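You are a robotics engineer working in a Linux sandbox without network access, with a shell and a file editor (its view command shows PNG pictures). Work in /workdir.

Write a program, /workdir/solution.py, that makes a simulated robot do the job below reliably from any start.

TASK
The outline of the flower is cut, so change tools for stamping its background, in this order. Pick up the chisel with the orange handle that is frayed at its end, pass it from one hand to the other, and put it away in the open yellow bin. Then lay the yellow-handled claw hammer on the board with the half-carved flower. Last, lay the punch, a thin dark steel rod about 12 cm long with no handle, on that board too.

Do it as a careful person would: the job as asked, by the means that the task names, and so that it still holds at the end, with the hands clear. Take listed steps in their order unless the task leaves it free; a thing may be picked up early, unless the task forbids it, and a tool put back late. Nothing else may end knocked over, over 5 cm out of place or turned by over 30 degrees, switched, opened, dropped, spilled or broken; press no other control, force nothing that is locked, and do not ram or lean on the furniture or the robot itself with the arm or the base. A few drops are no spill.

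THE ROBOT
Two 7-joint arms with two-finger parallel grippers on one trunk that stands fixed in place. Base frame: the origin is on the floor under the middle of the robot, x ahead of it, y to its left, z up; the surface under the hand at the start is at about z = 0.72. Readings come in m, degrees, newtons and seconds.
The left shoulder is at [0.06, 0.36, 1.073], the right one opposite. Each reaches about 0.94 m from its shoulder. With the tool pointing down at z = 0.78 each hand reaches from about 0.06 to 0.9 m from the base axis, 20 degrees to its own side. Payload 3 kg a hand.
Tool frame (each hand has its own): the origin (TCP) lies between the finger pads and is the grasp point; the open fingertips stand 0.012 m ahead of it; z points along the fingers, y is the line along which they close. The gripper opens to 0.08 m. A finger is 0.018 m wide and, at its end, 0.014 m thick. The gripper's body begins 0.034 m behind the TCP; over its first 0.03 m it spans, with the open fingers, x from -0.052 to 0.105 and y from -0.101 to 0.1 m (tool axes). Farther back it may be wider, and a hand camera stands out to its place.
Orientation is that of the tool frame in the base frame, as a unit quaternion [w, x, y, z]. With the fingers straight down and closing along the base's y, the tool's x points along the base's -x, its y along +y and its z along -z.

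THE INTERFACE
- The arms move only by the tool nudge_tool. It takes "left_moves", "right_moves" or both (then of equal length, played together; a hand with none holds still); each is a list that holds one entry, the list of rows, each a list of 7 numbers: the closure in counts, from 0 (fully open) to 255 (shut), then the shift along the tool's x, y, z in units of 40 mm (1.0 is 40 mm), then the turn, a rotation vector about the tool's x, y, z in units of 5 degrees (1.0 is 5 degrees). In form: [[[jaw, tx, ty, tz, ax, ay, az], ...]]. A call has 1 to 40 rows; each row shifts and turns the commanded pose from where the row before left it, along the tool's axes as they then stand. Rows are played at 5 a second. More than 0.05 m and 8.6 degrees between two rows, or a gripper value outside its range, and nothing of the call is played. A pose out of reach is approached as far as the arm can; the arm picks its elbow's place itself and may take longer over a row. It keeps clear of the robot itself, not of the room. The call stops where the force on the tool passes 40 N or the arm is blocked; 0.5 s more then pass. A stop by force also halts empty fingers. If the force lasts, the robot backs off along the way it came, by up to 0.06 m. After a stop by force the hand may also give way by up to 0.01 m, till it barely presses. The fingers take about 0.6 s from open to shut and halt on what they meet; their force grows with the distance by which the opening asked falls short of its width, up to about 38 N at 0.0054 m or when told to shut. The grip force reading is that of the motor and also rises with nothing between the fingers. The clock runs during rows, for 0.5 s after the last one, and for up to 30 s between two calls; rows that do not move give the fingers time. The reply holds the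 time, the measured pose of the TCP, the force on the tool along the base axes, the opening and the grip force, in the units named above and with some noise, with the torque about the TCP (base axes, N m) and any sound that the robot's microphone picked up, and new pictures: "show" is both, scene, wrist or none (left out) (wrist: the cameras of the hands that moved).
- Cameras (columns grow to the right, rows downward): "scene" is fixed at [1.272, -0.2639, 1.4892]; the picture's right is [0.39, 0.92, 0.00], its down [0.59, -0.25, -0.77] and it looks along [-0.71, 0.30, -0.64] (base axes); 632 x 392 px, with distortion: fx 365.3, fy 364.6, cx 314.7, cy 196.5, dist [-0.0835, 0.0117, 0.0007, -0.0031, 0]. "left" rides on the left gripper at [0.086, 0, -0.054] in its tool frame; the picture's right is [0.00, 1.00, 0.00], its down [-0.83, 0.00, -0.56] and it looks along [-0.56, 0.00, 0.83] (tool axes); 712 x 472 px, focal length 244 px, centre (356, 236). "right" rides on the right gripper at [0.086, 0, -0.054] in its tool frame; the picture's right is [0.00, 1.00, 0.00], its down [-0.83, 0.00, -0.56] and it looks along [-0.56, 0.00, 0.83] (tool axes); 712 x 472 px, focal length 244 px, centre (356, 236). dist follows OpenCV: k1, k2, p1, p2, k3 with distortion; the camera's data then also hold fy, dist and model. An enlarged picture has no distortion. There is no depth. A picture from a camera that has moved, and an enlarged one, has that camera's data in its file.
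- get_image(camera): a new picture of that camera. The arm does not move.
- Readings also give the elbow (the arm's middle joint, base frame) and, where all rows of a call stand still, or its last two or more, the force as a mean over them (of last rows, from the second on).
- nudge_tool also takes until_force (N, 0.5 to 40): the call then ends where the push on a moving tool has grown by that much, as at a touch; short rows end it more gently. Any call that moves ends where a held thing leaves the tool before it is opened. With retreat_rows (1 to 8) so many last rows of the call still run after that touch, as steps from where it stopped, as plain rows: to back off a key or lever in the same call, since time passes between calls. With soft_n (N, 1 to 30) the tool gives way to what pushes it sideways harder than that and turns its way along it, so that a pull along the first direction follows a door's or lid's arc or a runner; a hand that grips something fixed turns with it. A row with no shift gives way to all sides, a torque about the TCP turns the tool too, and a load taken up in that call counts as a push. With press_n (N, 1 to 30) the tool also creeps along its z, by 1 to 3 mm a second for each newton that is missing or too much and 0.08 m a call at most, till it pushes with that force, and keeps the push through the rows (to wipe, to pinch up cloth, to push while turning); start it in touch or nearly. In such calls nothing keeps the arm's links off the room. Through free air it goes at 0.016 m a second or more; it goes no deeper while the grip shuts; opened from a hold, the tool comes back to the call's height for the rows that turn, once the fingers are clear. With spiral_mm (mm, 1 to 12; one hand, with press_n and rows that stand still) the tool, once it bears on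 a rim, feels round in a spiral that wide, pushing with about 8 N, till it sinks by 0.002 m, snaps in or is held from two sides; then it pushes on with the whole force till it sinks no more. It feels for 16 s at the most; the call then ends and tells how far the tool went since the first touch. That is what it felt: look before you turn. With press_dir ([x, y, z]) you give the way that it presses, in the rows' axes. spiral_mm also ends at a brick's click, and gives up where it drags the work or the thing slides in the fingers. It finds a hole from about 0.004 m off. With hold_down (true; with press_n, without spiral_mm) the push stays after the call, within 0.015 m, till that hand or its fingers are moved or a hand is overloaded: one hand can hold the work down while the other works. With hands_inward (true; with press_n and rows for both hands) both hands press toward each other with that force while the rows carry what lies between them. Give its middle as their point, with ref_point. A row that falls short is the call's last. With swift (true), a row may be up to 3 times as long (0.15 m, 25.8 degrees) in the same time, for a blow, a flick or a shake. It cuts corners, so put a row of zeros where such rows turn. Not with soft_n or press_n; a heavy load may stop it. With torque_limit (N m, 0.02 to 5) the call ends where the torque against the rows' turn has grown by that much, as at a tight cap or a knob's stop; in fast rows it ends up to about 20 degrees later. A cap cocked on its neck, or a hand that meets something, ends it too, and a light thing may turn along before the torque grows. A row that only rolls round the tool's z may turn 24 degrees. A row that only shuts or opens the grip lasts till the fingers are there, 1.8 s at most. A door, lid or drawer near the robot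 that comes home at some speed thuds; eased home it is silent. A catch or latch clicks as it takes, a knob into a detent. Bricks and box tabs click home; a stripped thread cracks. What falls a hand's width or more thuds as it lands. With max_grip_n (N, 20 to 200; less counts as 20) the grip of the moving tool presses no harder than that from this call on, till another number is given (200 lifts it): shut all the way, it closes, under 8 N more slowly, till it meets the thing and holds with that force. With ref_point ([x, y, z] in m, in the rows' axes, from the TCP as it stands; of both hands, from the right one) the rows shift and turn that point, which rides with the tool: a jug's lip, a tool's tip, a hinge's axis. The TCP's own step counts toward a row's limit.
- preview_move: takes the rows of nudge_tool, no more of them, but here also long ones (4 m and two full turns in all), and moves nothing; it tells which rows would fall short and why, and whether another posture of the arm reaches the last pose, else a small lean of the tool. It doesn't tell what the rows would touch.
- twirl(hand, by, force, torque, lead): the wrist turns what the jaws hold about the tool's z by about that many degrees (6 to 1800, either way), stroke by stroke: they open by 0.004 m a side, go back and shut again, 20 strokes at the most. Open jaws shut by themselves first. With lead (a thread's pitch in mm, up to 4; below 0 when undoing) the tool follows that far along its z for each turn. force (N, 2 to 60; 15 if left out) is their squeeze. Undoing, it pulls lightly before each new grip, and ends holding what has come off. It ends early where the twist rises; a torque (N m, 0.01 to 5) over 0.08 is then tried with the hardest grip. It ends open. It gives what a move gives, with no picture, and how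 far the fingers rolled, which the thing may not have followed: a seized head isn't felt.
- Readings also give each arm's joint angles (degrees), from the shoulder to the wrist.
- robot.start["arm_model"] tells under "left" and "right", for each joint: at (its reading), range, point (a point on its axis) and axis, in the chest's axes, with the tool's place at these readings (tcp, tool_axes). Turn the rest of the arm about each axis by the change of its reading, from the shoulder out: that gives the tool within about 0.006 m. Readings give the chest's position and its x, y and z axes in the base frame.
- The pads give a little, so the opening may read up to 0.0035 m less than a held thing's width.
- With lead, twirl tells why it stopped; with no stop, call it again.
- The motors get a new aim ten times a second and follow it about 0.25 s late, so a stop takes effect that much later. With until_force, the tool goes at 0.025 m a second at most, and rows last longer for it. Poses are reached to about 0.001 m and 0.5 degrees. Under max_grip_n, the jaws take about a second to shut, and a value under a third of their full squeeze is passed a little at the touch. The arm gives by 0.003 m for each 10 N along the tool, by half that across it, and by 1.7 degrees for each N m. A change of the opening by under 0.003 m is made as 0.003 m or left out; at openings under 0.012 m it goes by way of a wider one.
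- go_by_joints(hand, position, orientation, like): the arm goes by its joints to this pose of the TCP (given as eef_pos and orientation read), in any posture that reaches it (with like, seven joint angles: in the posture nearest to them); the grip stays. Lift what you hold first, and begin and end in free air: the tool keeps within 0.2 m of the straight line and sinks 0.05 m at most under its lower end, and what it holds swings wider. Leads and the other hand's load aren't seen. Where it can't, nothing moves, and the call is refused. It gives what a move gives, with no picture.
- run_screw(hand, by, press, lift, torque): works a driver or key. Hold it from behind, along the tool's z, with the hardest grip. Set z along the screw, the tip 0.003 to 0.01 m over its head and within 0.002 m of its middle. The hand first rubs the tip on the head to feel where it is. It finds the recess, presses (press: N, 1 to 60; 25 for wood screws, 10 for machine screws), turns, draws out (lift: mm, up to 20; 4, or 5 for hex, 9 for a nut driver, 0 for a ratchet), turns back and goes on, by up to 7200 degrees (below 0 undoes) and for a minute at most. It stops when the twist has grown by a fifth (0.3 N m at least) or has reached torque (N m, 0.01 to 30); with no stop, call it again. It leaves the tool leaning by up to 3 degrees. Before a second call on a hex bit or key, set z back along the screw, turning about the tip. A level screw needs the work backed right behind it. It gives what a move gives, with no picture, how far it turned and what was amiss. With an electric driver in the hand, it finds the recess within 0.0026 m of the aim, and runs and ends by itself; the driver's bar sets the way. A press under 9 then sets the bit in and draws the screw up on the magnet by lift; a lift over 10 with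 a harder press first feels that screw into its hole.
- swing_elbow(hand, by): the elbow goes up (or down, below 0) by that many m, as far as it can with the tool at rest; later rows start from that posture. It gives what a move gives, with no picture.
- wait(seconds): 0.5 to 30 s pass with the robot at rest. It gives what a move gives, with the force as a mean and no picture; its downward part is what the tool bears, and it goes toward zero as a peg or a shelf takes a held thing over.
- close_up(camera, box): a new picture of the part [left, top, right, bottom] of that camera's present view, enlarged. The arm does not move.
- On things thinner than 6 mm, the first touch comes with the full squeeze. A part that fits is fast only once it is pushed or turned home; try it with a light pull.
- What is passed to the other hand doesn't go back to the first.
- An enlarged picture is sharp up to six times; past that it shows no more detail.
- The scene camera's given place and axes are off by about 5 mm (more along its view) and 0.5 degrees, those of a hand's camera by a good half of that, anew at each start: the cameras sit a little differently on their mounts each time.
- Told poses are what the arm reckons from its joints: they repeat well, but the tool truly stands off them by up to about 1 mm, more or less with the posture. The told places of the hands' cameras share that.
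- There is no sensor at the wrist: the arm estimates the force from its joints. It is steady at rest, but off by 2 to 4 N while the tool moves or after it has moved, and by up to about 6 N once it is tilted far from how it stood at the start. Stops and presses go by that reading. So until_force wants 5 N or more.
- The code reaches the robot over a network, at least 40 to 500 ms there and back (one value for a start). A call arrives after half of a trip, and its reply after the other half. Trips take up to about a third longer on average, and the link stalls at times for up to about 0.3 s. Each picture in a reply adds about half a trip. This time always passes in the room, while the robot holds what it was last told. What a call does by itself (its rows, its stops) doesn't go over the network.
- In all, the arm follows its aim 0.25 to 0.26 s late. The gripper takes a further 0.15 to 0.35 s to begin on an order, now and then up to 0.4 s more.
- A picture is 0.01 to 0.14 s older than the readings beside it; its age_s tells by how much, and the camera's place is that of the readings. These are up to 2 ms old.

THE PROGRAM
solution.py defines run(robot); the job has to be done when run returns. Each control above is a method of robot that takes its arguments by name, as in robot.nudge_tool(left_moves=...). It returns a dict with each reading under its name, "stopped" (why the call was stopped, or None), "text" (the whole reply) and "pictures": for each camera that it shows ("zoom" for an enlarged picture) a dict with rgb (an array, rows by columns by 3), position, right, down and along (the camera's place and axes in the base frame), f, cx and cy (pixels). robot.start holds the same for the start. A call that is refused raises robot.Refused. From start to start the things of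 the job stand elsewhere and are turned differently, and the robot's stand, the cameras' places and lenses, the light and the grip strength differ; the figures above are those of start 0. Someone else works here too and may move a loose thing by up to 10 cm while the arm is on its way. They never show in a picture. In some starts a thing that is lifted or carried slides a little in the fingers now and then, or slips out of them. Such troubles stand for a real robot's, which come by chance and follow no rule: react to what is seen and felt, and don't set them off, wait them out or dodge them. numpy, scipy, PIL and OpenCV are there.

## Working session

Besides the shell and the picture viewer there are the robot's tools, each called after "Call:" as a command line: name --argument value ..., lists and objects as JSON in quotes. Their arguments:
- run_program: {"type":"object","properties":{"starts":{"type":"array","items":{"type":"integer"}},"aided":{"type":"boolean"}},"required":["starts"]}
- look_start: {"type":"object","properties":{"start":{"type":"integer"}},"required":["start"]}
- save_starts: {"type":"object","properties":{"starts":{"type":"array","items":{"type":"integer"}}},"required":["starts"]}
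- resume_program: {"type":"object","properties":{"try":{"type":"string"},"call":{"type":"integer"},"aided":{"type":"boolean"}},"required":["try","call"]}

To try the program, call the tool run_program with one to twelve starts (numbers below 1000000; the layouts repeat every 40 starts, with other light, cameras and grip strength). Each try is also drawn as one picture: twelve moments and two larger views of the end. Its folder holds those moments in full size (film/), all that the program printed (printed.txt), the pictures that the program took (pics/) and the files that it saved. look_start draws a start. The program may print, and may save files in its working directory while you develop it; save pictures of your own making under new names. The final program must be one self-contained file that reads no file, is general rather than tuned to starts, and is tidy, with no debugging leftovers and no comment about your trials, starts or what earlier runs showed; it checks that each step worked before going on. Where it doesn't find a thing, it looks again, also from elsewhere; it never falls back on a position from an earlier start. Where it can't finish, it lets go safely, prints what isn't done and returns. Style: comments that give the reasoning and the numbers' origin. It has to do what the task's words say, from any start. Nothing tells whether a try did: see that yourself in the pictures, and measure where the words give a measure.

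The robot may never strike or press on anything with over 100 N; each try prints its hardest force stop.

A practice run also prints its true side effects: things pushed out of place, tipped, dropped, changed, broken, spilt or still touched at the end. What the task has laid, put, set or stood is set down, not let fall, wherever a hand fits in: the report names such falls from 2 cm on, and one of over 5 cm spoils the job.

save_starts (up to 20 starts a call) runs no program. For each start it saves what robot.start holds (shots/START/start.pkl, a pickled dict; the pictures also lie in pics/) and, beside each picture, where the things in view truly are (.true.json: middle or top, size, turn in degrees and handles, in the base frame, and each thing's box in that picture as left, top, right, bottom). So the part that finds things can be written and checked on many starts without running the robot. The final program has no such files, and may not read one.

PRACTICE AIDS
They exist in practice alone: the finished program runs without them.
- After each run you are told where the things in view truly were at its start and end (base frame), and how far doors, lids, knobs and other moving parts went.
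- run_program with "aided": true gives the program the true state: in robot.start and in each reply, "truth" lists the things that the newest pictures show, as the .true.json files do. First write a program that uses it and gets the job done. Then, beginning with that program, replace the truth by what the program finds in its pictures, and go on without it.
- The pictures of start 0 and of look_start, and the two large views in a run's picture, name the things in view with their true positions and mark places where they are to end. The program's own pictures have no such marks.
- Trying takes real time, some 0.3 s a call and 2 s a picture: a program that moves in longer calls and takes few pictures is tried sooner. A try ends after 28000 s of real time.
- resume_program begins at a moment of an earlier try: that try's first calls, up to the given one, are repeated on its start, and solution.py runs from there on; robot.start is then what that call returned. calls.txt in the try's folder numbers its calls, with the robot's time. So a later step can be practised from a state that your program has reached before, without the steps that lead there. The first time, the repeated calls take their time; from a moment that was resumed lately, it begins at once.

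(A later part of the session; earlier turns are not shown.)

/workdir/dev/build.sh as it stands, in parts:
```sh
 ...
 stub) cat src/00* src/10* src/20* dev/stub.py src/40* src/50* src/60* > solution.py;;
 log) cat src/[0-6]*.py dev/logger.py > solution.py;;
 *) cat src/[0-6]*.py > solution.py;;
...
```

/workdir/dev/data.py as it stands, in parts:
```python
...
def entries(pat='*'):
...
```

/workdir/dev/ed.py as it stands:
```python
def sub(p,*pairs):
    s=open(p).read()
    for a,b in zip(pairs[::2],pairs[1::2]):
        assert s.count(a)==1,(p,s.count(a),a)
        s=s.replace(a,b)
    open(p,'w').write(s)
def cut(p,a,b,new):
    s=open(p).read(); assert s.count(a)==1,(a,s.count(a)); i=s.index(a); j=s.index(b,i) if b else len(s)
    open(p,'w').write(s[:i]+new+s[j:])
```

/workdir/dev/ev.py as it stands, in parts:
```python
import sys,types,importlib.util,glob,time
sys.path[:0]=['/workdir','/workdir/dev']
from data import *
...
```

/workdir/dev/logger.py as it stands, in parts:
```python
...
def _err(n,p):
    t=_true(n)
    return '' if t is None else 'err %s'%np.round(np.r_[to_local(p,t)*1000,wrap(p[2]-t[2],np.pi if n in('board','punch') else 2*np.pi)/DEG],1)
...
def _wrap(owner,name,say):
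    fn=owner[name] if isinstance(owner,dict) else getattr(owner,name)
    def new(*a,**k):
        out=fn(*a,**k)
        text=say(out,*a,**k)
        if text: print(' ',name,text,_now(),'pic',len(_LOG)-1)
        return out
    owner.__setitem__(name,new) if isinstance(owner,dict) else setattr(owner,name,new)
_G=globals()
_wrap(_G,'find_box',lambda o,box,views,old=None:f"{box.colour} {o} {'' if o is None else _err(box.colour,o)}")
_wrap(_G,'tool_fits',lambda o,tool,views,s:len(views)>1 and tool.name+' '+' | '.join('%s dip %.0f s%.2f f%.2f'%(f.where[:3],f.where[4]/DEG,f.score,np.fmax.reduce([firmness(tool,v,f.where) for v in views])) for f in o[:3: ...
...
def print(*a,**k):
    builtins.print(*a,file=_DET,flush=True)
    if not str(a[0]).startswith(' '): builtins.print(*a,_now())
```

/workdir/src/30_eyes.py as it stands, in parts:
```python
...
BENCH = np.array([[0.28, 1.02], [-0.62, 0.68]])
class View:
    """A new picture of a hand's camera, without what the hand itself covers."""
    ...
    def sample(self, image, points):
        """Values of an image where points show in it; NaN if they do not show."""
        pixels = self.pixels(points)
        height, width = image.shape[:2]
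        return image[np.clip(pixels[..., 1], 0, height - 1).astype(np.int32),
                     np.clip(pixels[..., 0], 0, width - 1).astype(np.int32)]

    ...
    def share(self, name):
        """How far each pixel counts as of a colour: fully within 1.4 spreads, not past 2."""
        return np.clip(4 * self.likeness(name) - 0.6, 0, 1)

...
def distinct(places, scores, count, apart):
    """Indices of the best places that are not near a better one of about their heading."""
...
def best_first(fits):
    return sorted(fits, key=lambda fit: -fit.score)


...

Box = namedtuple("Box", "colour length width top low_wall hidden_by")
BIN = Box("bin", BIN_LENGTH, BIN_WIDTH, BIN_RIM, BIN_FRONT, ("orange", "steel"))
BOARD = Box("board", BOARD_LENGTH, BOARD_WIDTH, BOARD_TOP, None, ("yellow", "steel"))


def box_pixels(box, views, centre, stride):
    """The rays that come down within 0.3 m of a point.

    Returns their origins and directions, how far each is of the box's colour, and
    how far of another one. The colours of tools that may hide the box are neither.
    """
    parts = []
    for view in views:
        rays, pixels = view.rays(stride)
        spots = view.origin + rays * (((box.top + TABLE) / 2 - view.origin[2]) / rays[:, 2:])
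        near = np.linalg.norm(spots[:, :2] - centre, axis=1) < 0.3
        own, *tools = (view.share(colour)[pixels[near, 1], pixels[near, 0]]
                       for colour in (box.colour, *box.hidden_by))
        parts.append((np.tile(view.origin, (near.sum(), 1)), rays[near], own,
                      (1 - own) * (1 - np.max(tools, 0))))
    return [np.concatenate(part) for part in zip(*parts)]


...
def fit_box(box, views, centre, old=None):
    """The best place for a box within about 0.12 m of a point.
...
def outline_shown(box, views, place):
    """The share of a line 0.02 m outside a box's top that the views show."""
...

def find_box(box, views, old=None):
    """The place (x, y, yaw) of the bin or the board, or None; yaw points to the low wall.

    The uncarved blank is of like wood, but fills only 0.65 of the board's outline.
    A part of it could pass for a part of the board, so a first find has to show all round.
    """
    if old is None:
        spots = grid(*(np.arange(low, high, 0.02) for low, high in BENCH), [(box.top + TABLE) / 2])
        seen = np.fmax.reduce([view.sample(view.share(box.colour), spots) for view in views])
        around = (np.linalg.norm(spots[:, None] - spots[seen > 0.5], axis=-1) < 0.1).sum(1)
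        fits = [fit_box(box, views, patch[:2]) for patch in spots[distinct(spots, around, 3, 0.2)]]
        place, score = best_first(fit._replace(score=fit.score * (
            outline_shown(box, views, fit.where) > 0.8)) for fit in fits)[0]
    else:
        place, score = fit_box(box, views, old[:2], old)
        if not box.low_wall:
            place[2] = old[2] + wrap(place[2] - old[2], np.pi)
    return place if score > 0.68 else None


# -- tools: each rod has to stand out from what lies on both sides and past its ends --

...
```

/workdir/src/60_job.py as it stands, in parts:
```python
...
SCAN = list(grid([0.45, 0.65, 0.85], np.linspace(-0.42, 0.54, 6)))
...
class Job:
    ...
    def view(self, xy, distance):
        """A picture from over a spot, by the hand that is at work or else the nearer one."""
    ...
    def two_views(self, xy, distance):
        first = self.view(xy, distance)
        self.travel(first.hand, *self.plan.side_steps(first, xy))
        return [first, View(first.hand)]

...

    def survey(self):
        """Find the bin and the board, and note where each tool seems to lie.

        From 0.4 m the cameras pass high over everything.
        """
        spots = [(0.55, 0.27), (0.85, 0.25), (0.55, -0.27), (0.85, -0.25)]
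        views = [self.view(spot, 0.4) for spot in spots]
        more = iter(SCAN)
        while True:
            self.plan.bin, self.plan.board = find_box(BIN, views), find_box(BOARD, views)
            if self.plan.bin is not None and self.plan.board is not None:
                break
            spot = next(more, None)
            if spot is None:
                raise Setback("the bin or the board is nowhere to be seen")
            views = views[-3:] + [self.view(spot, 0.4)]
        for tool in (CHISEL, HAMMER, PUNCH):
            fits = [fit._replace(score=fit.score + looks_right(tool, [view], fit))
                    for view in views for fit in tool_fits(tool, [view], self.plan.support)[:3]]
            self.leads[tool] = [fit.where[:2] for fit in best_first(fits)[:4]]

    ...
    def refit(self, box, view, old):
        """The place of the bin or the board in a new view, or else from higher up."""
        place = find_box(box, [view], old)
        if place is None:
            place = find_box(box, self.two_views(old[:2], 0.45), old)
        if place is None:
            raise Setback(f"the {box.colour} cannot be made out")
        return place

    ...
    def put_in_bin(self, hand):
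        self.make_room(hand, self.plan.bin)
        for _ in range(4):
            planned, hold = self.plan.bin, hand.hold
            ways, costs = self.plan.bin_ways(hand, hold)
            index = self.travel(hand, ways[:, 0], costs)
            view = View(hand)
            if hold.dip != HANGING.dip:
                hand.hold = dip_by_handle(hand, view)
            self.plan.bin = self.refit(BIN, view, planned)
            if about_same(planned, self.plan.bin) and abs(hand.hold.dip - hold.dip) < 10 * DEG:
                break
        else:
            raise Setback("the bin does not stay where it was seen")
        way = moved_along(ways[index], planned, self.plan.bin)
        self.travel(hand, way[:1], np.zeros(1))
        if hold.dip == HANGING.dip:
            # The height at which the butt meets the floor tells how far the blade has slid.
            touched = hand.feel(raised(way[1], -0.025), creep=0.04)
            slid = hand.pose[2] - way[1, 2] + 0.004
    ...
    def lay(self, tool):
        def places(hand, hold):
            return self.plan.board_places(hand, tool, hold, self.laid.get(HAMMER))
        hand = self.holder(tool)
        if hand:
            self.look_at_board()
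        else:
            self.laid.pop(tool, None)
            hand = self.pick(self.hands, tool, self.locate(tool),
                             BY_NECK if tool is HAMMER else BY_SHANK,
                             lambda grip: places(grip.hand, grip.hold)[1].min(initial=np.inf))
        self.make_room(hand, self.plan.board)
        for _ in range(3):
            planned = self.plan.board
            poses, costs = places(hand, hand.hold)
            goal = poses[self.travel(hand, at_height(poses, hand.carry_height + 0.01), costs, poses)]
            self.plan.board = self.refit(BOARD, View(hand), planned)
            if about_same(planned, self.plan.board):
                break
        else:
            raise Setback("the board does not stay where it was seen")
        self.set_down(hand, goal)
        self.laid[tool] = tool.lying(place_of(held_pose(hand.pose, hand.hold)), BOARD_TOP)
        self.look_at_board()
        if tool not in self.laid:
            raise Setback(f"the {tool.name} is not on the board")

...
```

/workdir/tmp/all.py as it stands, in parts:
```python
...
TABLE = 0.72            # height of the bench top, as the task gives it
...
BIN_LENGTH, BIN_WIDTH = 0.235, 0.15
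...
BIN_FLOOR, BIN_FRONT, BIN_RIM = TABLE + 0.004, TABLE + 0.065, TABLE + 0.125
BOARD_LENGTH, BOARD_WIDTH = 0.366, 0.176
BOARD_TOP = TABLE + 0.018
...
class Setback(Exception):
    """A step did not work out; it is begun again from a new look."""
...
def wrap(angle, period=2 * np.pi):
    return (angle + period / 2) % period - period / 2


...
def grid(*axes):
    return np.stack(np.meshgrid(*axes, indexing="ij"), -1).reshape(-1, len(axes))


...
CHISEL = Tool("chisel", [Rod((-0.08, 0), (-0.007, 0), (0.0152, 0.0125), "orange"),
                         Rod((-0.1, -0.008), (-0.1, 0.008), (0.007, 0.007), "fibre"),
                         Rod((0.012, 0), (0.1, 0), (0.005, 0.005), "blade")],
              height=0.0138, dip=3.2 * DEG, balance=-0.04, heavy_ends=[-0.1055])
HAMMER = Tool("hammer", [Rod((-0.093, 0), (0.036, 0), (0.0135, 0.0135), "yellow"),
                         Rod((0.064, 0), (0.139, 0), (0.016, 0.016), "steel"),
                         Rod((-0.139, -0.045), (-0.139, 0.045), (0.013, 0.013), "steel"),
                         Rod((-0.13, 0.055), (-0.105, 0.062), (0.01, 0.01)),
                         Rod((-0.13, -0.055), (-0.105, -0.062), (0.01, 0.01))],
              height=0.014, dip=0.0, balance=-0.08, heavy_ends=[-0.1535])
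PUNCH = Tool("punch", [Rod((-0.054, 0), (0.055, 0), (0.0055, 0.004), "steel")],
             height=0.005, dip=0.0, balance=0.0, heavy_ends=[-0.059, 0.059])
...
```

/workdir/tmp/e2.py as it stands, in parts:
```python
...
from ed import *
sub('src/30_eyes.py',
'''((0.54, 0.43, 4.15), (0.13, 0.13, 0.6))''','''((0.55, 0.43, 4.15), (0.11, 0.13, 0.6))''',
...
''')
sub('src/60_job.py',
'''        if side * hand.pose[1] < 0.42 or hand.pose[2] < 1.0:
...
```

```bash
cd /workdir && cat > tmp/e3.py <<'EOF'
import sys; sys.path.insert(0,'/workdir/dev')
from ed import *
sub('src/30_eyes.py',
'''Box = namedtuple("Box", "colour length width top low_wall hidden_by")
BIN = Box("bin", BIN_LENGTH, BIN_WIDTH, BIN_RIM, BIN_FRONT, ("orange", "steel"))
BOARD = Box("board", BOARD_LENGTH, BOARD_WIDTH, BOARD_TOP, None, ("yellow", "steel"))
''','''Box = namedtuple("Box", "name length width top low_wall hidden_by")
BIN = Box("bin", BIN_LENGTH, BIN_WIDTH, BIN_RIM, BIN_FRONT, ("orange", "steel"))
BOARD = Box("board", BOARD_LENGTH, BOARD_WIDTH, BOARD_TOP, None, ("yellow", "steel"))
''','''for colour in (box.colour, *box.hidden_by))''','''for colour in (box.name, *box.hidden_by))''')
cut('src/30_eyes.py','def find_box(','# -- tools: each rod','''def find_box(box, views):
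    """The place (x, y, yaw) of the bin or the board, or None; yaw points to the low wall.

    The uncarved blank is of like wood, but fills only 0.7 of the board's outline at
    most. A part of it could pass for a part of the board, so that has to show all round.
    """
    spots = grid(*(np.arange(low, high, 0.02) for low, high in BENCH), [(box.top + TABLE) / 2])
    seen = np.fmax.reduce([view.sample(view.share(box.name), spots) for view in views])
    around = (np.linalg.norm(spots[:, None] - spots[seen > 0.5], axis=-1) < 0.1).sum(1)
    fits = [fit_box(box, views, patch[:2]) for patch in spots[distinct(spots, around, 3, 0.2)]]
    return next((place for place, score in best_first(fits) if score > 0.75
                 and (box is BIN or outline_shown(box, views, place) > 0.75)), None)


def follow_box(box, views, old):
    """The present place of a box that was at old, or None; a tool may hide a third of it."""
    place, score = fit_box(box, views, old[:2], old)
    if not box.low_wall:
        place[2] = old[2] + wrap(place[2] - old[2], np.pi)
    return place if score > 0.66 else None


''')
cut('src/60_job.py','        more = iter(SCAN)','        for tool in (CHISEL, HAMMER, PUNCH):','''        self.plan.bin = self.seek(BIN, views)
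        self.plan.board = self.seek(BOARD, views)
''')
sub('src/60_job.py','''    def survey(self):
''','''    def seek(self, box, views):
        """The place of the bin or the board, from these views or else from all over the bench."""
        for spot in [None, *SCAN]:
            if spot is not None:
                views = [views[-1], self.view(spot, 0.42)]
            place = find_box(box, views)
            if place is not None:
                return place
        raise Setback(f"the {box.name} is nowhere to be seen")

    def survey(self):
''',
'''        place = find_box(box, [view], old)
        if place is None:
            place = find_box(box, self.two_views(old[:2], 0.45), old)
        if place is None:
            raise Setback(f"the {box.colour} cannot be made out")
''','''        place = follow_box(box, [view], old)
        if place is None:
            place = follow_box(box, self.two_views(old[:2], 0.45), old)
        if place is None:
            raise Setback(f"the {box.name} cannot be made out")
''',
'''            self.plan.board = self.refit(BOARD, View(hand), planned)
            if about_same''','''            view = View(hand)
            # A handle that has swung up blinds the camera; then the look afterwards has to do.
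            if tool is HAMMER and np.cos(hand.hold.dip) < 0 and follow_box(BOARD, [view], planned) is None:
                break
            self.plan.board = self.refit(BOARD, view, planned)
            if about_same''')
sub('dev/logger.py','''_wrap(_G,'find_box',lambda o,box,views,old=None:f"{box.colour} {o} {'' if o is None else _err(box.colour,o)}")''',
'''for _n in ('find_box','follow_box'): _wrap(_G,_n,lambda o,box,views,old=None:f"{box.name} {o} {'' if o is None else _err(box.name,o)}")''')
EOF
python3 tmp/e3.py; grep -n "box.colour" src/*.py; python3 - <<'EOF'
import sys; sys.path.insert(0,'/workdir/dev')
from ev import *
for run,k in (('026_start80',42),('019_start62',39),('024_start147',16),('024_start71',17),('024_start80',29),('021_start101',14),('019_start54',14),('026_start93',17)):
    e=list(entries(run))[k]; print(run,e['hands'][e['cam']=='right']['hold'])
EOF
dev/build.sh log
```

```text
026_start80 (np.float64(-0.08), np.float64(0.003), np.float64(3.141592653589793))
019_start62 (np.float64(-0.08), np.float64(0.0030000000000000426), np.float64(3.0019663134302466))
024_start147 (np.float64(-0.088), np.float64(0.003), np.float64(2.722713633111154))
024_start71 (np.float64(-0.08), np.float64(0.003), np.float64(3.141592653589793))
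024_start80 (np.float64(-0.08), np.float64(0.003), np.float64(3.141592653589793))
021_start101 (np.float64(-0.08), np.float64(0.0029999999999999927), np.float64(2.8623399732707004))
019_start54 (np.float64(-0.068), np.float64(0.0030000000000000027), np.float64(0.0))
026_start93 (np.float64(-0.08), np.float64(0.003), np.float64(0.13962634015954636))
1874 solution.py
```

Call:
run_program --starts '[89,210,211,212,214,215,216,217,218,219,220,221]' --aided true

```text
start 89: the program ran to its end; ended at 295 s after 108 calls; force stops 0; side effects: none; picture: runs/027_start89/film.png
truly, at the start (base frame, m): flat chisel with the frayed handle middle [0.778, -0.275, 0.734], turned 101.0 degrees; offcut bin middle [0.574, 0.268, 0.783], turned -148.0 degrees; claw hammer middle [0.897, 0.091, 0.734], turned 102.0 degrees; half-carved flower board middle [0.561, -0.224, 0.729], turned 67.0 degrees; matting punch middle [0.821, 0.349, 0.725], turned 180.0 degrees
truly, at the end (base frame, m): flat chisel with the frayed handle middle [0.572, 0.224, 0.797], turned -54.0 degrees; offcut bin middle [0.575, 0.267, 0.783], turned -147.0 degrees; claw hammer middle [0.562, -0.234, 0.752], turned -25.0 degrees; half-carved flower board middle [0.562, -0.224, 0.729], turned 67.0 degrees; matting punch middle [0.518, -0.205, 0.743], turned 74.0 degrees; practice blank middle [0.545, 0.65, 0.729], turned 92.0 degrees; pencil middle [0.655, 0.56, 0.724], turned 93.0 degrees
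truly, parts that move: right bench drawer slides from 0 (shut) to 300 (open) mm: 0 at the start, 0 to 0 on the way, 0 at the end
Once more: the chisel slipped out of the fingers. t=108
Once more: the punch is no longer where it was. t=222
The job is done. t=295
real 1093 cpu 97 t=295 t=295

start 210: the program ran to its end; ended at 424 s after 138 calls; force stops 0; side effects: none; picture: runs/027_start210/film.png
truly, at the start (base frame, m): flat chisel with the frayed handle middle [0.777, -0.325, 0.734], turned 100.0 degrees; offcut bin middle [0.58, 0.268, 0.783], turned -111.0 degrees; claw hammer middle [0.897, 0.041, 0.734], turned 102.0 degrees; half-carved flower board middle [0.582, -0.206, 0.729], turned 105.0 degrees; matting punch middle [0.943, 0.268, 0.725], turned 149.0 degrees; pink table cover middle [0.692, -0.225, 0.699], its own corners [[1.068, -0.503, 0.595], [1.068, 0.17, 0.72], [0.447, 0.158, 0.595], [0.414, -0.537, 0.561]], 76% lying open; folded sanding pad middle [0.788, -0.219, 0.724]; wood chip middle [0.51, 0.405, 0.721], turned -105.0 degrees; wrapped sweet middle [0.821, -0.048, 0.726], turned 140.0 degrees
truly, at the end (base frame, m): flat chisel with the frayed handle middle [0.587, 0.285, 0.736], turned -4.0 degrees; offcut bin middle [0.58, 0.268, 0.783], turned -111.0 degrees; claw hammer middle [0.59, -0.201, 0.752], turned 14.0 degrees; half-carved flower board middle [0.583, -0.206, 0.729], turned 105.0 degrees; matting punch middle [0.527, -0.226, 0.743], turned -76.0 degrees; practice blank middle [0.545, 0.6, 0.729], turned 92.0 degrees; pencil middle [0.655, 0.51, 0.724], turned 93.0 degrees
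Once more: the punch slipped out of the fingers. t=266
Once more: the punch lay where no hand could take it. t=323
Once more: the punch slipped out of the fingers. t=357
The job is done. t=424
real 1666 cpu 126 t=424 t=424

start 211: the program ran to its end; ended at 360 s after 137 calls; force stops 0; side effects: none; picture: runs/027_start211/film.png
truly, at the start (base frame, m): flat chisel with the frayed handle middle [0.727, -0.375, 0.734], turned 100.0 degrees; offcut bin middle [0.529, 0.242, 0.783], turned 89.0 degrees; claw hammer middle [0.847, -0.009, 0.734], turned 102.0 degrees; half-carved flower board middle [0.519, -0.267, 0.729], turned -107.0 degrees; matting punch middle [0.827, 0.253, 0.725], turned 172.0 degrees; pink table cover middle [0.642, -0.275, 0.699], its own corners [[1.018, -0.553, 0.595], [1.018, 0.12, 0.72], [0.397, 0.108, 0.595], [0.364, -0.587, 0.561]], 76% lying open
truly, at the end (base frame, m): flat chisel with the frayed handle middle [0.514, 0.234, 0.736], turned 154.0 degrees; offcut bin middle [0.527, 0.242, 0.783], turned 89.0 degrees; claw hammer middle [0.512, -0.265, 0.752], turned 162.0 degrees; half-carved flower board middle [0.519, -0.267, 0.729], turned -107.0 degrees; matting punch middle [0.576, -0.279, 0.743], turned 74.0 degrees; practice blank middle [0.495, 0.55, 0.729], turned 92.0 degrees; wood chip middle [0.645, 0.59, 0.721], turned 95.0 degrees; pencil middle [0.605, 0.46, 0.724], turned 93.0 degrees
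truly, parts that move: left bench drawer slides from 0 (shut) to 300 (open) mm: 0 at the start, 0 to 0 on the way, 0 at the end
Once more: the punch is no longer where it was. t=230
Once more: the punch slipped out of the fingers. t=270
Once more: the punch slipped out of the fingers. t=299
The job is done. t=360
real 1187 cpu 102 t=360 t=360

start 212: the program ran to its end; ended at 428 s after 139 calls; force stops 0; side effects: none; picture: runs/027_start212/film.png
truly, at the start (base frame, m): flat chisel with the frayed handle middle [0.677, -0.325, 0.734], turned 100.0 degrees; offcut bin middle [0.613, 0.271, 0.783], turned 98.0 degrees; claw hammer middle [0.797, 0.041, 0.734], turned 102.0 degrees; half-carved flower board middle [0.472, -0.227, 0.729], turned -91.0 degrees; matting punch middle [0.835, 0.302, 0.725], turned -45.0 degrees; folded sanding pad middle [0.688, -0.219, 0.724]; pink table cover middle [0.592, -0.225, 0.699], its own corners [[0.968, -0.503, 0.595], [0.968, 0.17, 0.72], [0.348, 0.158, 0.595], [0.312, -0.531, 0.56]], 76% lying open; wood chip middle [0.52, 0.395, 0.721], turned -161.0 degrees
truly, at the end (base frame, m): flat chisel with the frayed handle middle [0.605, 0.257, 0.736], turned 168.0 degrees; offcut bin middle [0.613, 0.271, 0.783], turned 98.0 degrees; claw hammer middle [0.474, -0.224, 0.752], turned 177.0 degrees; half-carved flower board middle [0.478, -0.226, 0.729], turned -93.0 degrees; matting punch middle [0.534, -0.14, 0.743], turned -92.0 degrees; practice blank middle [0.445, 0.6, 0.729], turned 92.0 degrees; pencil middle [0.555, 0.51, 0.724], turned 93.0 degrees; wood chip middle [0.595, 0.64, 0.721], turned 95.0 degrees; wooden mallet middle [0.75, 0.705, 0.75], turned -178.0 degrees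; wood chip middle [0.52, 0.395, 0.721], turned -161.0 degrees
Once more: the punch slipped out of the fingers. t=260
Once more: the punch lay where no hand could take it. t=362
The job is done. t=428
real 1473 cpu 139 t=428 t=428

start 214: the program ran to its end; ended at 321 s after 137 calls; force stops 0; side effects: none; picture: runs/027_start214/film.png
truly, at the start (base frame, m): flat chisel with the frayed handle middle [0.676, -0.325, 0.734], turned 100.0 degrees; offcut bin middle [0.475, 0.202, 0.783], turned -160.0 degrees; claw hammer middle [0.797, 0.041, 0.734], turned 102.0 degrees; half-carved flower board middle [0.504, -0.173, 0.729], turned -91.0 degrees; matting punch middle [0.826, 0.286, 0.725], turned -98.0 degrees; folded sanding pad middle [0.688, -0.219, 0.724]; pink table cover middle [0.592, -0.225, 0.699], its own corners [[0.968, -0.503, 0.595], [0.968, 0.17, 0.72], [0.347, 0.158, 0.595], [0.315, -0.534, 0.56]], 76% lying open; wrapped sweet middle [0.721, -0.048, 0.726], turned 140.0 degrees
truly, at the end (base frame, m): flat chisel with the frayed handle middle [0.49, 0.207, 0.736], turned -56.0 degrees; offcut bin middle [0.475, 0.203, 0.783], turned -159.0 degrees; claw hammer middle [0.51, -0.168, 0.752], turned -2.0 degrees; half-carved flower board middle [0.504, -0.173, 0.729], turned -91.0 degrees; matting punch middle [0.57, -0.203, 0.743], turned -91.0 degrees; practice blank middle [0.445, 0.6, 0.729], turned 92.0 degrees; pencil middle [0.555, 0.51, 0.724], turned 93.0 degrees; wood chip middle [0.595, 0.64, 0.721], turned 95.0 degrees; wooden mallet middle [0.75, 0.705, 0.75], turned -178.0 degrees
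truly, parts that move: left bench drawer slides from 0 (shut) to 300 (open) mm: 0 at the start, 0 to 0 on the way, 0 at the end
Once more: the chisel slipped out of the fingers. t=65
Once more: the punch is no longer where it was. t=240
Once more: the punch slipped out of the fingers. t=265
The job is done. t=321
real 1300 cpu 103 t=321 t=321

start 215: the program ran to its end; ended at 252 s after 97 calls; force stops 0; side effects: none; picture: runs/027_start215/film.png
truly, at the start (base frame, m): flat chisel with the frayed handle middle [0.576, -0.275, 0.734], turned 100.0 degrees; offcut bin middle [0.502, 0.31, 0.783], turned 107.0 degrees; claw hammer middle [0.697, 0.091, 0.734], turned 102.0 degrees; half-carved flower board middle [0.443, -0.111, 0.729], turned 90.0 degrees; matting punch middle [0.802, 0.272, 0.725], turned 13.0 degrees; folded sanding pad middle [0.588, -0.169, 0.724]; wrapped sweet middle [0.621, 0.002, 0.726], turned 140.0 degrees; pink table cover middle [0.491, -0.175, 0.699], its own corners [[0.868, -0.453, 0.595], [0.868, 0.22, 0.72], [0.247, 0.208, 0.595], [0.211, -0.483, 0.56]], 76% lying open; wood chip middle [0.42, 0.445, 0.721], turned -161.0 degrees; gouge middle [0.646, 0.453, 0.732], turned -179.0 degrees
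truly, at the end (base frame, m): flat chisel with the frayed handle middle [0.5, 0.296, 0.736], turned -151.0 degrees; offcut bin middle [0.501, 0.31, 0.783], turned 107.0 degrees; claw hammer middle [0.433, -0.131, 0.752], turned 179.0 degrees; half-carved flower board middle [0.443, -0.112, 0.729], turned 90.0 degrees; matting punch middle [0.499, -0.084, 0.743], turned 90.0 degrees; practice blank middle [0.345, 0.65, 0.729], turned 92.0 degrees; pencil middle [0.455, 0.56, 0.724], turned 93.0 degrees; wood chip middle [0.495, 0.69, 0.721], turned 95.0 degrees; wooden mallet middle [0.65, 0.755, 0.75], turned -178.0 degrees; diamond honing plate middle [0.67, 0.625, 0.728], turned -180.0 degrees
The job is done. t=252
real 966 cpu 72 t=252 t=252

start 216: the program ran to its end; ended at 334 s after 128 calls; force stops 0; side effects: none; picture: runs/027_start216/film.png
truly, at the start (base frame, m): flat chisel with the frayed handle middle [0.578, -0.175, 0.734], turned 101.0 degrees; offcut bin middle [0.391, 0.355, 0.783], turned 1.0 degrees; claw hammer middle [0.697, 0.191, 0.734], turned 102.0 degrees; half-carved flower board middle [0.361, -0.065, 0.729], turned -100.0 degrees; matting punch middle [0.829, 0.374, 0.725], turned 48.0 degrees; folded sanding pad middle [0.588, -0.069, 0.724]; pink table cover middle [0.491, -0.075, 0.699], its own corners [[0.868, -0.353, 0.595], [0.868, 0.32, 0.72], [0.247, 0.308, 0.595], [0.213, -0.386, 0.56]], 76% lying open
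truly, at the end (base frame, m): flat chisel with the frayed handle middle [0.378, 0.366, 0.736], turned 69.0 degrees; offcut bin middle [0.391, 0.355, 0.783], turned 1.0 degrees; claw hammer middle [0.365, -0.064, 0.752], turned -11.0 degrees; half-carved flower board middle [0.361, -0.065, 0.729], turned -99.0 degrees; matting punch middle [0.41, -0.102, 0.743], turned 79.0 degrees; pencil middle [0.455, 0.66, 0.724], turned 93.0 degrees; practice blank middle [0.345, 0.75, 0.729], turned 92.0 degrees; gouge middle [0.646, 0.553, 0.732], turned -179.0 degrees; wooden mallet middle [0.65, 0.855, 0.75], turned -178.0 degrees; diamond honing plate middle [0.67, 0.725, 0.728], turned -180.0 degrees; narrow chisel middle [0.681, 0.601, 0.732], turned -174.0 degrees
truly, parts that move: left bench drawer slides from 0 (shut) to 300 (open) mm: 0 at the start, 0 to 0 on the way, 0 at the end
Once more: the hammer slipped out of the fingers. t=184
Once more: the punch slipped out of the fingers. t=277
The job is done. t=334
real 1395 cpu 91 t=334 t=334

start 217: the program ran to its end; ended at 317 s after 116 calls; force stops 0; side effects: none; picture: runs/027_start217/film.png
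truly, at the start (base frame, m): flat chisel with the frayed handle middle [0.576, -0.275, 0.734], turned 100.0 degrees; offcut bin middle [0.573, 0.306, 0.783], turned -106.0 degrees; claw hammer middle [0.697, 0.091, 0.734], turned 102.0 degrees; half-carved flower board middle [0.406, -0.088, 0.729], turned -96.0 degrees; matting punch middle [0.81, 0.246, 0.725], turned -138.0 degrees; folded sanding pad middle [0.588, -0.169, 0.724]; wrapped sweet middle [0.621, 0.002, 0.726], turned 140.0 degrees; pink table cover middle [0.491, -0.175, 0.699], its own corners [[0.868, -0.453, 0.595], [0.868, 0.22, 0.72], [0.247, 0.208, 0.595], [0.213, -0.487, 0.561]], 76% lying open
truly, at the end (base frame, m): flat chisel with the frayed handle middle [0.582, 0.326, 0.736], turned -5.0 degrees; offcut bin middle [0.573, 0.306, 0.783], turned -106.0 degrees; claw hammer middle [0.41, -0.078, 0.752], turned -7.0 degrees; half-carved flower board middle [0.405, -0.088, 0.729], turned -95.0 degrees; matting punch middle [0.46, -0.091, 0.743], turned 84.0 degrees; practice blank middle [0.345, 0.65, 0.729], turned 92.0 degrees; pencil middle [0.455, 0.56, 0.724], turned 93.0 degrees; wooden mallet middle [0.65, 0.755, 0.75], turned -178.0 degrees; diamond honing plate middle [0.67, 0.625, 0.728], turned -180.0 degrees
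truly, parts that move: left bench drawer slides from 0 (shut) to 300 (open) mm: 0 at the start, 0 to 0 on the way, 0 at the end; right bench drawer slides from 0 (shut) to 300 (open) mm: 0 at the start, 0 to 0 on the way, 0 at the end
Once more: the punch slipped out of the fingers. t=252
The job is done. t=317
real 1121 cpu 88 t=317 t=317

start 218: the program ran to its end; ended at 318 s after 106 calls; force stops 0; side effects: none; picture: runs/027_start218/film.png
truly, at the start (base frame, m): flat chisel with the frayed handle middle [0.726, -0.325, 0.734], turned 100.0 degrees; offcut bin middle [0.519, 0.242, 0.783], turned 28.0 degrees; claw hammer middle [0.847, 0.041, 0.734], turned 102.0 degrees; half-carved flower board middle [0.483, -0.231, 0.729], turned 85.0 degrees; matting punch middle [0.82, 0.269, 0.725], turned 94.0 degrees; wood chip middle [0.46, 0.405, 0.721], turned -105.0 degrees
truly, at the end (base frame, m): flat chisel with the frayed handle middle [0.535, 0.252, 0.736], turned -49.0 degrees; offcut bin middle [0.52, 0.241, 0.783], turned 28.0 degrees; claw hammer middle [0.476, -0.246, 0.752], turned 174.0 degrees; half-carved flower board middle [0.483, -0.231, 0.729], turned 85.0 degrees; matting punch middle [0.548, -0.207, 0.743], turned 85.0 degrees; practice blank middle [0.495, 0.6, 0.729], turned 92.0 degrees; pencil middle [0.605, 0.51, 0.724], turned 93.0 degrees
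truly, parts that move: right bench drawer slides from 0 (shut) to 300 (open) mm: 0 at the start, 0 to 0 on the way, 0 at the end
Once more: the punch is no longer where it was. t=246
The job is done. t=317
real 1196 cpu 84 t=317 t=317

start 219: the program ran to its end; ended at 264 s after 98 calls; force stops 0; side effects: none; picture: runs/027_start219/film.png
truly, at the start (base frame, m): flat chisel with the frayed handle middle [0.728, -0.325, 0.734], turned 101.0 degrees; offcut bin middle [0.507, 0.228, 0.783], turned -63.0 degrees; claw hammer middle [0.847, 0.041, 0.734], turned 102.0 degrees; half-carved flower board middle [0.496, -0.187, 0.729], turned 96.0 degrees; matting punch middle [0.76, 0.303, 0.725], turned 121.0 degrees; pink table cover middle [0.641, -0.225, 0.699], its own corners [[1.018, -0.503, 0.595], [1.018, 0.17, 0.72], [0.401, 0.158, 0.595], [0.363, -0.535, 0.56]], 76% lying open; wood chip middle [0.57, 0.395, 0.721], turned -161.0 degrees; folded sanding pad middle [0.738, -0.219, 0.724]
truly, at the end (base frame, m): flat chisel with the frayed handle middle [0.5, 0.245, 0.736], turned 38.0 degrees; offcut bin middle [0.507, 0.228, 0.783], turned -64.0 degrees; claw hammer middle [0.499, -0.185, 0.752], turned 5.0 degrees; half-carved flower board middle [0.495, -0.186, 0.729], turned 96.0 degrees; matting punch middle [0.552, -0.187, 0.743], turned 95.0 degrees; practice blank middle [0.495, 0.6, 0.729], turned 92.0 degrees; pencil middle [0.605, 0.51, 0.724], turned 93.0 degrees
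truly, parts that move: right bench drawer slides from 0 (shut) to 300 (open) mm: 0 at the start, 0 to 0 on the way, 0 at the end
The job is done. t=264
real 1258 cpu 83 t=264 t=264

start 220: the program ran to its end; ended at 257 s after 95 calls; force stops 0; side effects: none; picture: runs/027_start220/film.png
truly, at the start (base frame, m): flat chisel with the frayed handle middle [0.678, -0.275, 0.734], turned 101.0 degrees; offcut bin middle [0.483, 0.312, 0.783], turned -90.0 degrees; claw hammer middle [0.797, 0.091, 0.734], turned 102.0 degrees; half-carved flower board middle [0.478, -0.151, 0.729], turned -93.0 degrees; matting punch middle [0.849, 0.311, 0.725], turned -162.0 degrees; folded sanding pad middle [0.688, -0.169, 0.724]; pink table cover middle [0.592, -0.175, 0.699], its own corners [[0.968, -0.453, 0.595], [0.968, 0.22, 0.72], [0.348, 0.208, 0.595], [0.313, -0.487, 0.561]], 76% lying open; wood chip middle [0.52, 0.445, 0.721], turned -161.0 degrees; wood chip middle [0.41, 0.455, 0.721], turned -105.0 degrees
truly, at the end (base frame, m): flat chisel with the frayed handle middle [0.483, 0.334, 0.736], turned 16.0 degrees; offcut bin middle [0.483, 0.311, 0.783], turned -90.0 degrees; claw hammer middle [0.483, -0.143, 0.752], turned -5.0 degrees; half-carved flower board middle [0.477, -0.151, 0.729], turned -93.0 degrees; matting punch middle [0.533, -0.185, 0.743], turned -94.0 degrees; practice blank middle [0.445, 0.65, 0.729], turned 92.0 degrees; pencil middle [0.555, 0.56, 0.724], turned 93.0 degrees; wood chip middle [0.41, 0.455, 0.721], turned -105.0 degrees; wood chip middle [0.52, 0.445, 0.721], turned -161.0 degrees; wooden mallet middle [0.75, 0.755, 0.75], turned -178.0 degrees
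truly, parts that move: right bench drawer slides from 0 (shut) to 300 (open) mm: 0 at the start, 0 to 0 on the way, 0 at the end
The job is done. t=256
real 1188 cpu 77 t=256 t=256

start 221: the program ran to its end; ended at 262 s after 96 calls; force stops 0; side effects: none; picture: runs/027_start221/film.png
truly, at the start (base frame, m): flat chisel with the frayed handle middle [0.776, -0.375, 0.734], turned 100.0 degrees; offcut bin middle [0.593, 0.182, 0.783], turned 167.0 degrees; claw hammer middle [0.897, -0.009, 0.734], turned 102.0 degrees; half-carved flower board middle [0.643, -0.211, 0.729], turned 90.0 degrees; matting punch middle [0.89, 0.159, 0.725], turned -35.0 degrees; wood chip middle [0.62, 0.345, 0.721], turned -161.0 degrees; pink table cover middle [0.692, -0.275, 0.699], its own corners [[1.068, -0.553, 0.595], [1.068, 0.12, 0.72], [0.448, 0.108, 0.595], [0.412, -0.586, 0.561]], 76% lying open; wood chip middle [0.51, 0.355, 0.721], turned -105.0 degrees
truly, at the end (base frame, m): offcut bin middle [0.592, 0.183, 0.783], turned 167.0 degrees; claw hammer middle [0.635, -0.222, 0.752], turned 178.0 degrees; half-carved flower board middle [0.643, -0.211, 0.729], turned 90.0 degrees; matting punch middle [0.707, -0.153, 0.743], turned -92.0 degrees; practice blank middle [0.545, 0.55, 0.729], turned 92.0 degrees
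The job is done. t=262
real 1010 cpu 76 t=262 t=262
```

View /workdir/runs/027_start89/film.png

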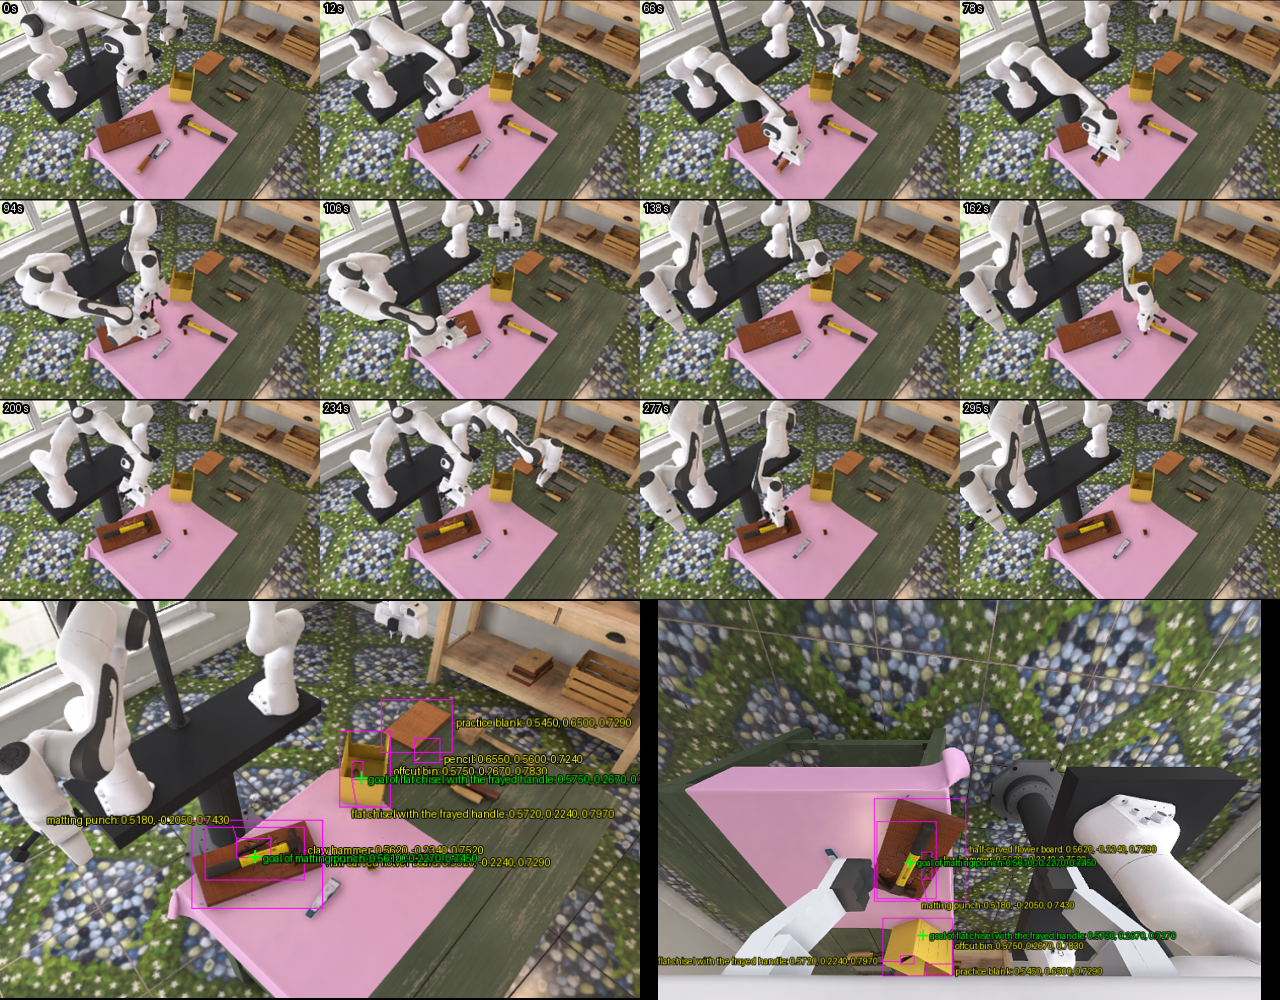

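```bash
cd /workdir; sed -n 12,22p runs/027_start89/detail.txt | cut -c1-200; echo; grep -A22 -m1 "Once more" runs/027_start212/detail.txt | cut -c1-200;  echo; grep -A24 -m1 "Once more" runs/027_start210/detail.txt | cut -c1-200
```

```text
  station_by_butt -0.046 -> -0.035 t=90 pic 9
  feel left False dz 0.0002 z 0.9909 F [ 2.3  1.7 -0.1] {} t=94 pic 9
  shut left 0.0055 t=96 pic 9
Once more: the chisel slipped out of the fingers.
   MOVED flat chisel with the frayed handle [0.66, -0.118, 0.911] 87.0 -> [0.572, 0.224, 0.797] -54.0 75
  tool_fits chisel [0.574 0.229 0.784] dip -32 s0.53 f0.64 | [0.533 0.276 0.827] dip -74 s0.23 f-0.42 err [-3.1  5.  -2.1] true z 0.797 t=114 pic 11
  tool_fits chisel [0.568 0.237 0.787] dip -34 s0.50 f0.63 | [0.898 0.502 0.734] dip 3 s0.26 f0.18 err [-12.8   4.3   0.3] true z 0.797 t=127 pic 13
  tool_fits hammer [0.905 0.089 0.734] dip 0 s0.69 f0.88 | [0.905 0.089 0.734] dip 0 s0.69 f0.88 err [7.1 1.1 0.1] true z 0.734 t=143 pic 15
  hover left [0.826 0.072 0.737] yaw -168 pitch 16 cost 1.4 st -0.08 depth 0.0030 open 0.051 t=157 pic 15
  confirm hammer OK s0.62 shown 0.71 d [-10.3  -3.4] -0.6 err [-3.2 -2.3 -0.5] t=157 pic 16
  confirm hammer OK s0.69 shown 0.51 d [-2.5  0.1] 0.5 err [-5.7 -2.2  0.1] t=159 pic 17

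Once more: the punch slipped out of the fingers.
   MOVED matting punch [0.835, 0.302, 0.725] -45.0 -> [0.58, -0.131, 0.725] -86.0 0
  tool_fits punch [ 0.581 -0.128  0.725] dip 0 s0.82 f0.70 | [ 0.481 -0.12   0.743] dip 0 s0.32 f0.00 err [-2.8  1.6  0.7] true z 0.725 t=273 pic 24
  tool_fits punch [0.702 0.442 0.725] dip 0 s0.35 f0.00 | [0.804 0.175 0.725] dip 0 s0.32 f0.22 err [-563.   161.5  -82.4] true z 0.725 t=290 pic 26
  tool_fits punch [ 0.581 -0.128  0.725] dip 0 s0.82 f0.69 | [ 0.466 -0.373  0.743] dip 0 s0.33 f0.14 err [-3.1  1.3  0.9] true z 0.725 t=301 pic 28
  tool_fits punch [ 0.582 -0.128  0.725] dip 0 s0.62 f0.73 | [ 0.582 -0.127  0.725] dip 0 s0.61 f0.73 err [-3.3  2.2  0.2] true z 0.725 t=310 pic 30
  hover None t=310 pic 30
  hover left [ 0.629 -0.128  0.742] yaw -90 pitch 0 cost 0.9 DRAG 0.0 [0.03  0.002] t=350 pic 30
  feel left True dz 0.0080 z 0.7427 F [1.  0.1 1. ] {'creep': 0.014} t=355 pic 30
  feel left False dz 0.0033 z 0.7430 F [ 0.3 -0.8  4.9] {'force': 20} t=357 pic 30
  feel left False dz 0.0003 z 0.7433 F [-4.1  0.1  6.6] {'force': 20} t=360 pic 30
Once more: the punch lay where no hand could take it.
   MOVED claw hammer [0.468, -0.226, 0.752] 179.0 -> [0.474, -0.224, 0.752] 177.0 1
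   MOVED half-carved flower board [0.472, -0.227, 0.729] -91.0 -> [0.479, -0.226, 0.729] -93.0 0
   MOVED matting punch [0.58, -0.131, 0.725] -86.0 -> [0.602, -0.131, 0.725] -91.0 0
  tool_fits punch [ 0.604 -0.127  0.725] dip 0 s0.83 f0.70 | [ 0.967 -0.19   0.725] dip 0 s0.31 f0.00 err [-3.9  1.4  0.1] true z 0.725 t=374 pic 32
  hover right [ 0.603 -0.169  0.734] yaw 89 pitch 0 cost 1.2 st 0.042 depth 0.0090 open 0.032 t=390 pic 32
  confirm punch OK s0.76 shown 1.00 d [-2.5  0.1] 0.5 err [-6.4  1.6  0.6] t=390 pic 33
  confirm punch OK s0.67 shown 1.00 d [-1.  -0.7] -1.6 err [-7.3  0.9 -1.1] t=393 pic 34
  feel right False dz 0.0007 z 0.7347 F [-2.7  0.7 -1.2] {'creep': 0.005} t=398 pic 34
  shut right 0.0091 t=400 pic 34
   inhand right punch off [0.006 0.    0.   ] tilt 0 exp 0 w 0.0091 t=405
  follow_box board [ 0.48  -0.224  1.499] err [-2.1  1.1 -1.1] t=405 pic 35

Once more: the punch slipped out of the fingers.
   MOVED matting punch [0.943, 0.268, 0.725] 149.0 -> [0.892, 0.151, 0.725] -119.0 0
  tool_fits punch [0.896 0.154 0.725] dip 0 s0.70 f0.63 | [0.766 0.403 0.725] dip 0 s0.44 f0.00 err [-4.7  2.3  0.2] true z 0.725 t=274 pic 24
  hover None t=274 pic 24
  hover left [0.869 0.192 0.744] yaw -140 pitch 20 cost 3.8 DRAG 0.03 [-0.038 -0.04 ] t=309 pic 24
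  feel left True dz 0.0082 z 0.7450 F [-1.5  0.7  1.6] {'creep': 0.014} t=314 pic 24
  feel left False dz 0.0029 z 0.7449 F [-1.   1.3  4.6] {'force': 20} t=315 pic 24
  feel left False dz 0.0003 z 0.7451 F [0.3 3.5 3.9] {'force': 20} t=321 pic 24
Once more: the punch lay where no hand could take it.
   MOVED matting punch [0.892, 0.151, 0.725] -119.0 -> [0.835, 0.135, 0.725] -118.0 0
   MOVED wrapped sweet [0.821, -0.048, 0.726] 140.0 -> [0.812, -0.046, 0.726] 140.0 0
  tool_fits punch [0.838 0.138 0.725] dip 0 s0.65 f0.52 | [0.765 0.403 0.725] dip 0 s0.47 f0.00 err [-4.4  1.2  0.2] true z 0.725 t=330 pic 26
  hover left [0.837 0.137 0.735] yaw -148 pitch 10 cost 2.3 st 0.0 depth 0.0104 open 0.049 t=343 pic 26
  confirm punch OK s0.78 shown 1.00 d [-1.2 -0.7] 0.4 err [-5.6  0.4  0.6] t=343 pic 27
  confirm punch OK s0.83 shown 1.00 d [ 2.8 -0.7] -0.5 err [-2.8 -0.3  0.1] t=345 pic 28
  feel left False dz 0.0001 z 0.7353 F [-1.7  1.6  0.6] {'creep': 0.005} t=351 pic 28
  shut left 0.0099 t=353 pic 28
Once more: the punch slipped out of the fingers.
   MOVED matting punch [0.835, 0.135, 0.725] -118.0 -> [0.829, 0.141, 0.725] -148.0 0
  tool_fits punch [0.833 0.144 0.725] dip 0 s0.70 f0.53 | [0.768 0.401 0.725] dip 0 s0.51 f0.00 err [-4.9 -0.   1.3] true z 0.725 t=365 pic 30
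  hover left [0.832 0.143 0.735] yaw -147 pitch 10 cost 1.1 st 0.0 depth 0.0104 open 0.034 t=377 pic 30
  confirm punch OK s0.76 shown 1.00 d [ 0.7 -0.6] -1.0 err [-4.2 -0.6  0.3] t=377 pic 31
  confirm punch OK s0.83 shown 1.00 d [2.6 0.3] 0.1 err [-1.6 -0.3  0.4] t=380 pic 32
  feel left False dz -0.0000 z 0.7352 F [-0.8  1.3  1.1] {'creep': 0.005} t=385 pic 32
  shut left 0.0099 t=387 pic 32
```

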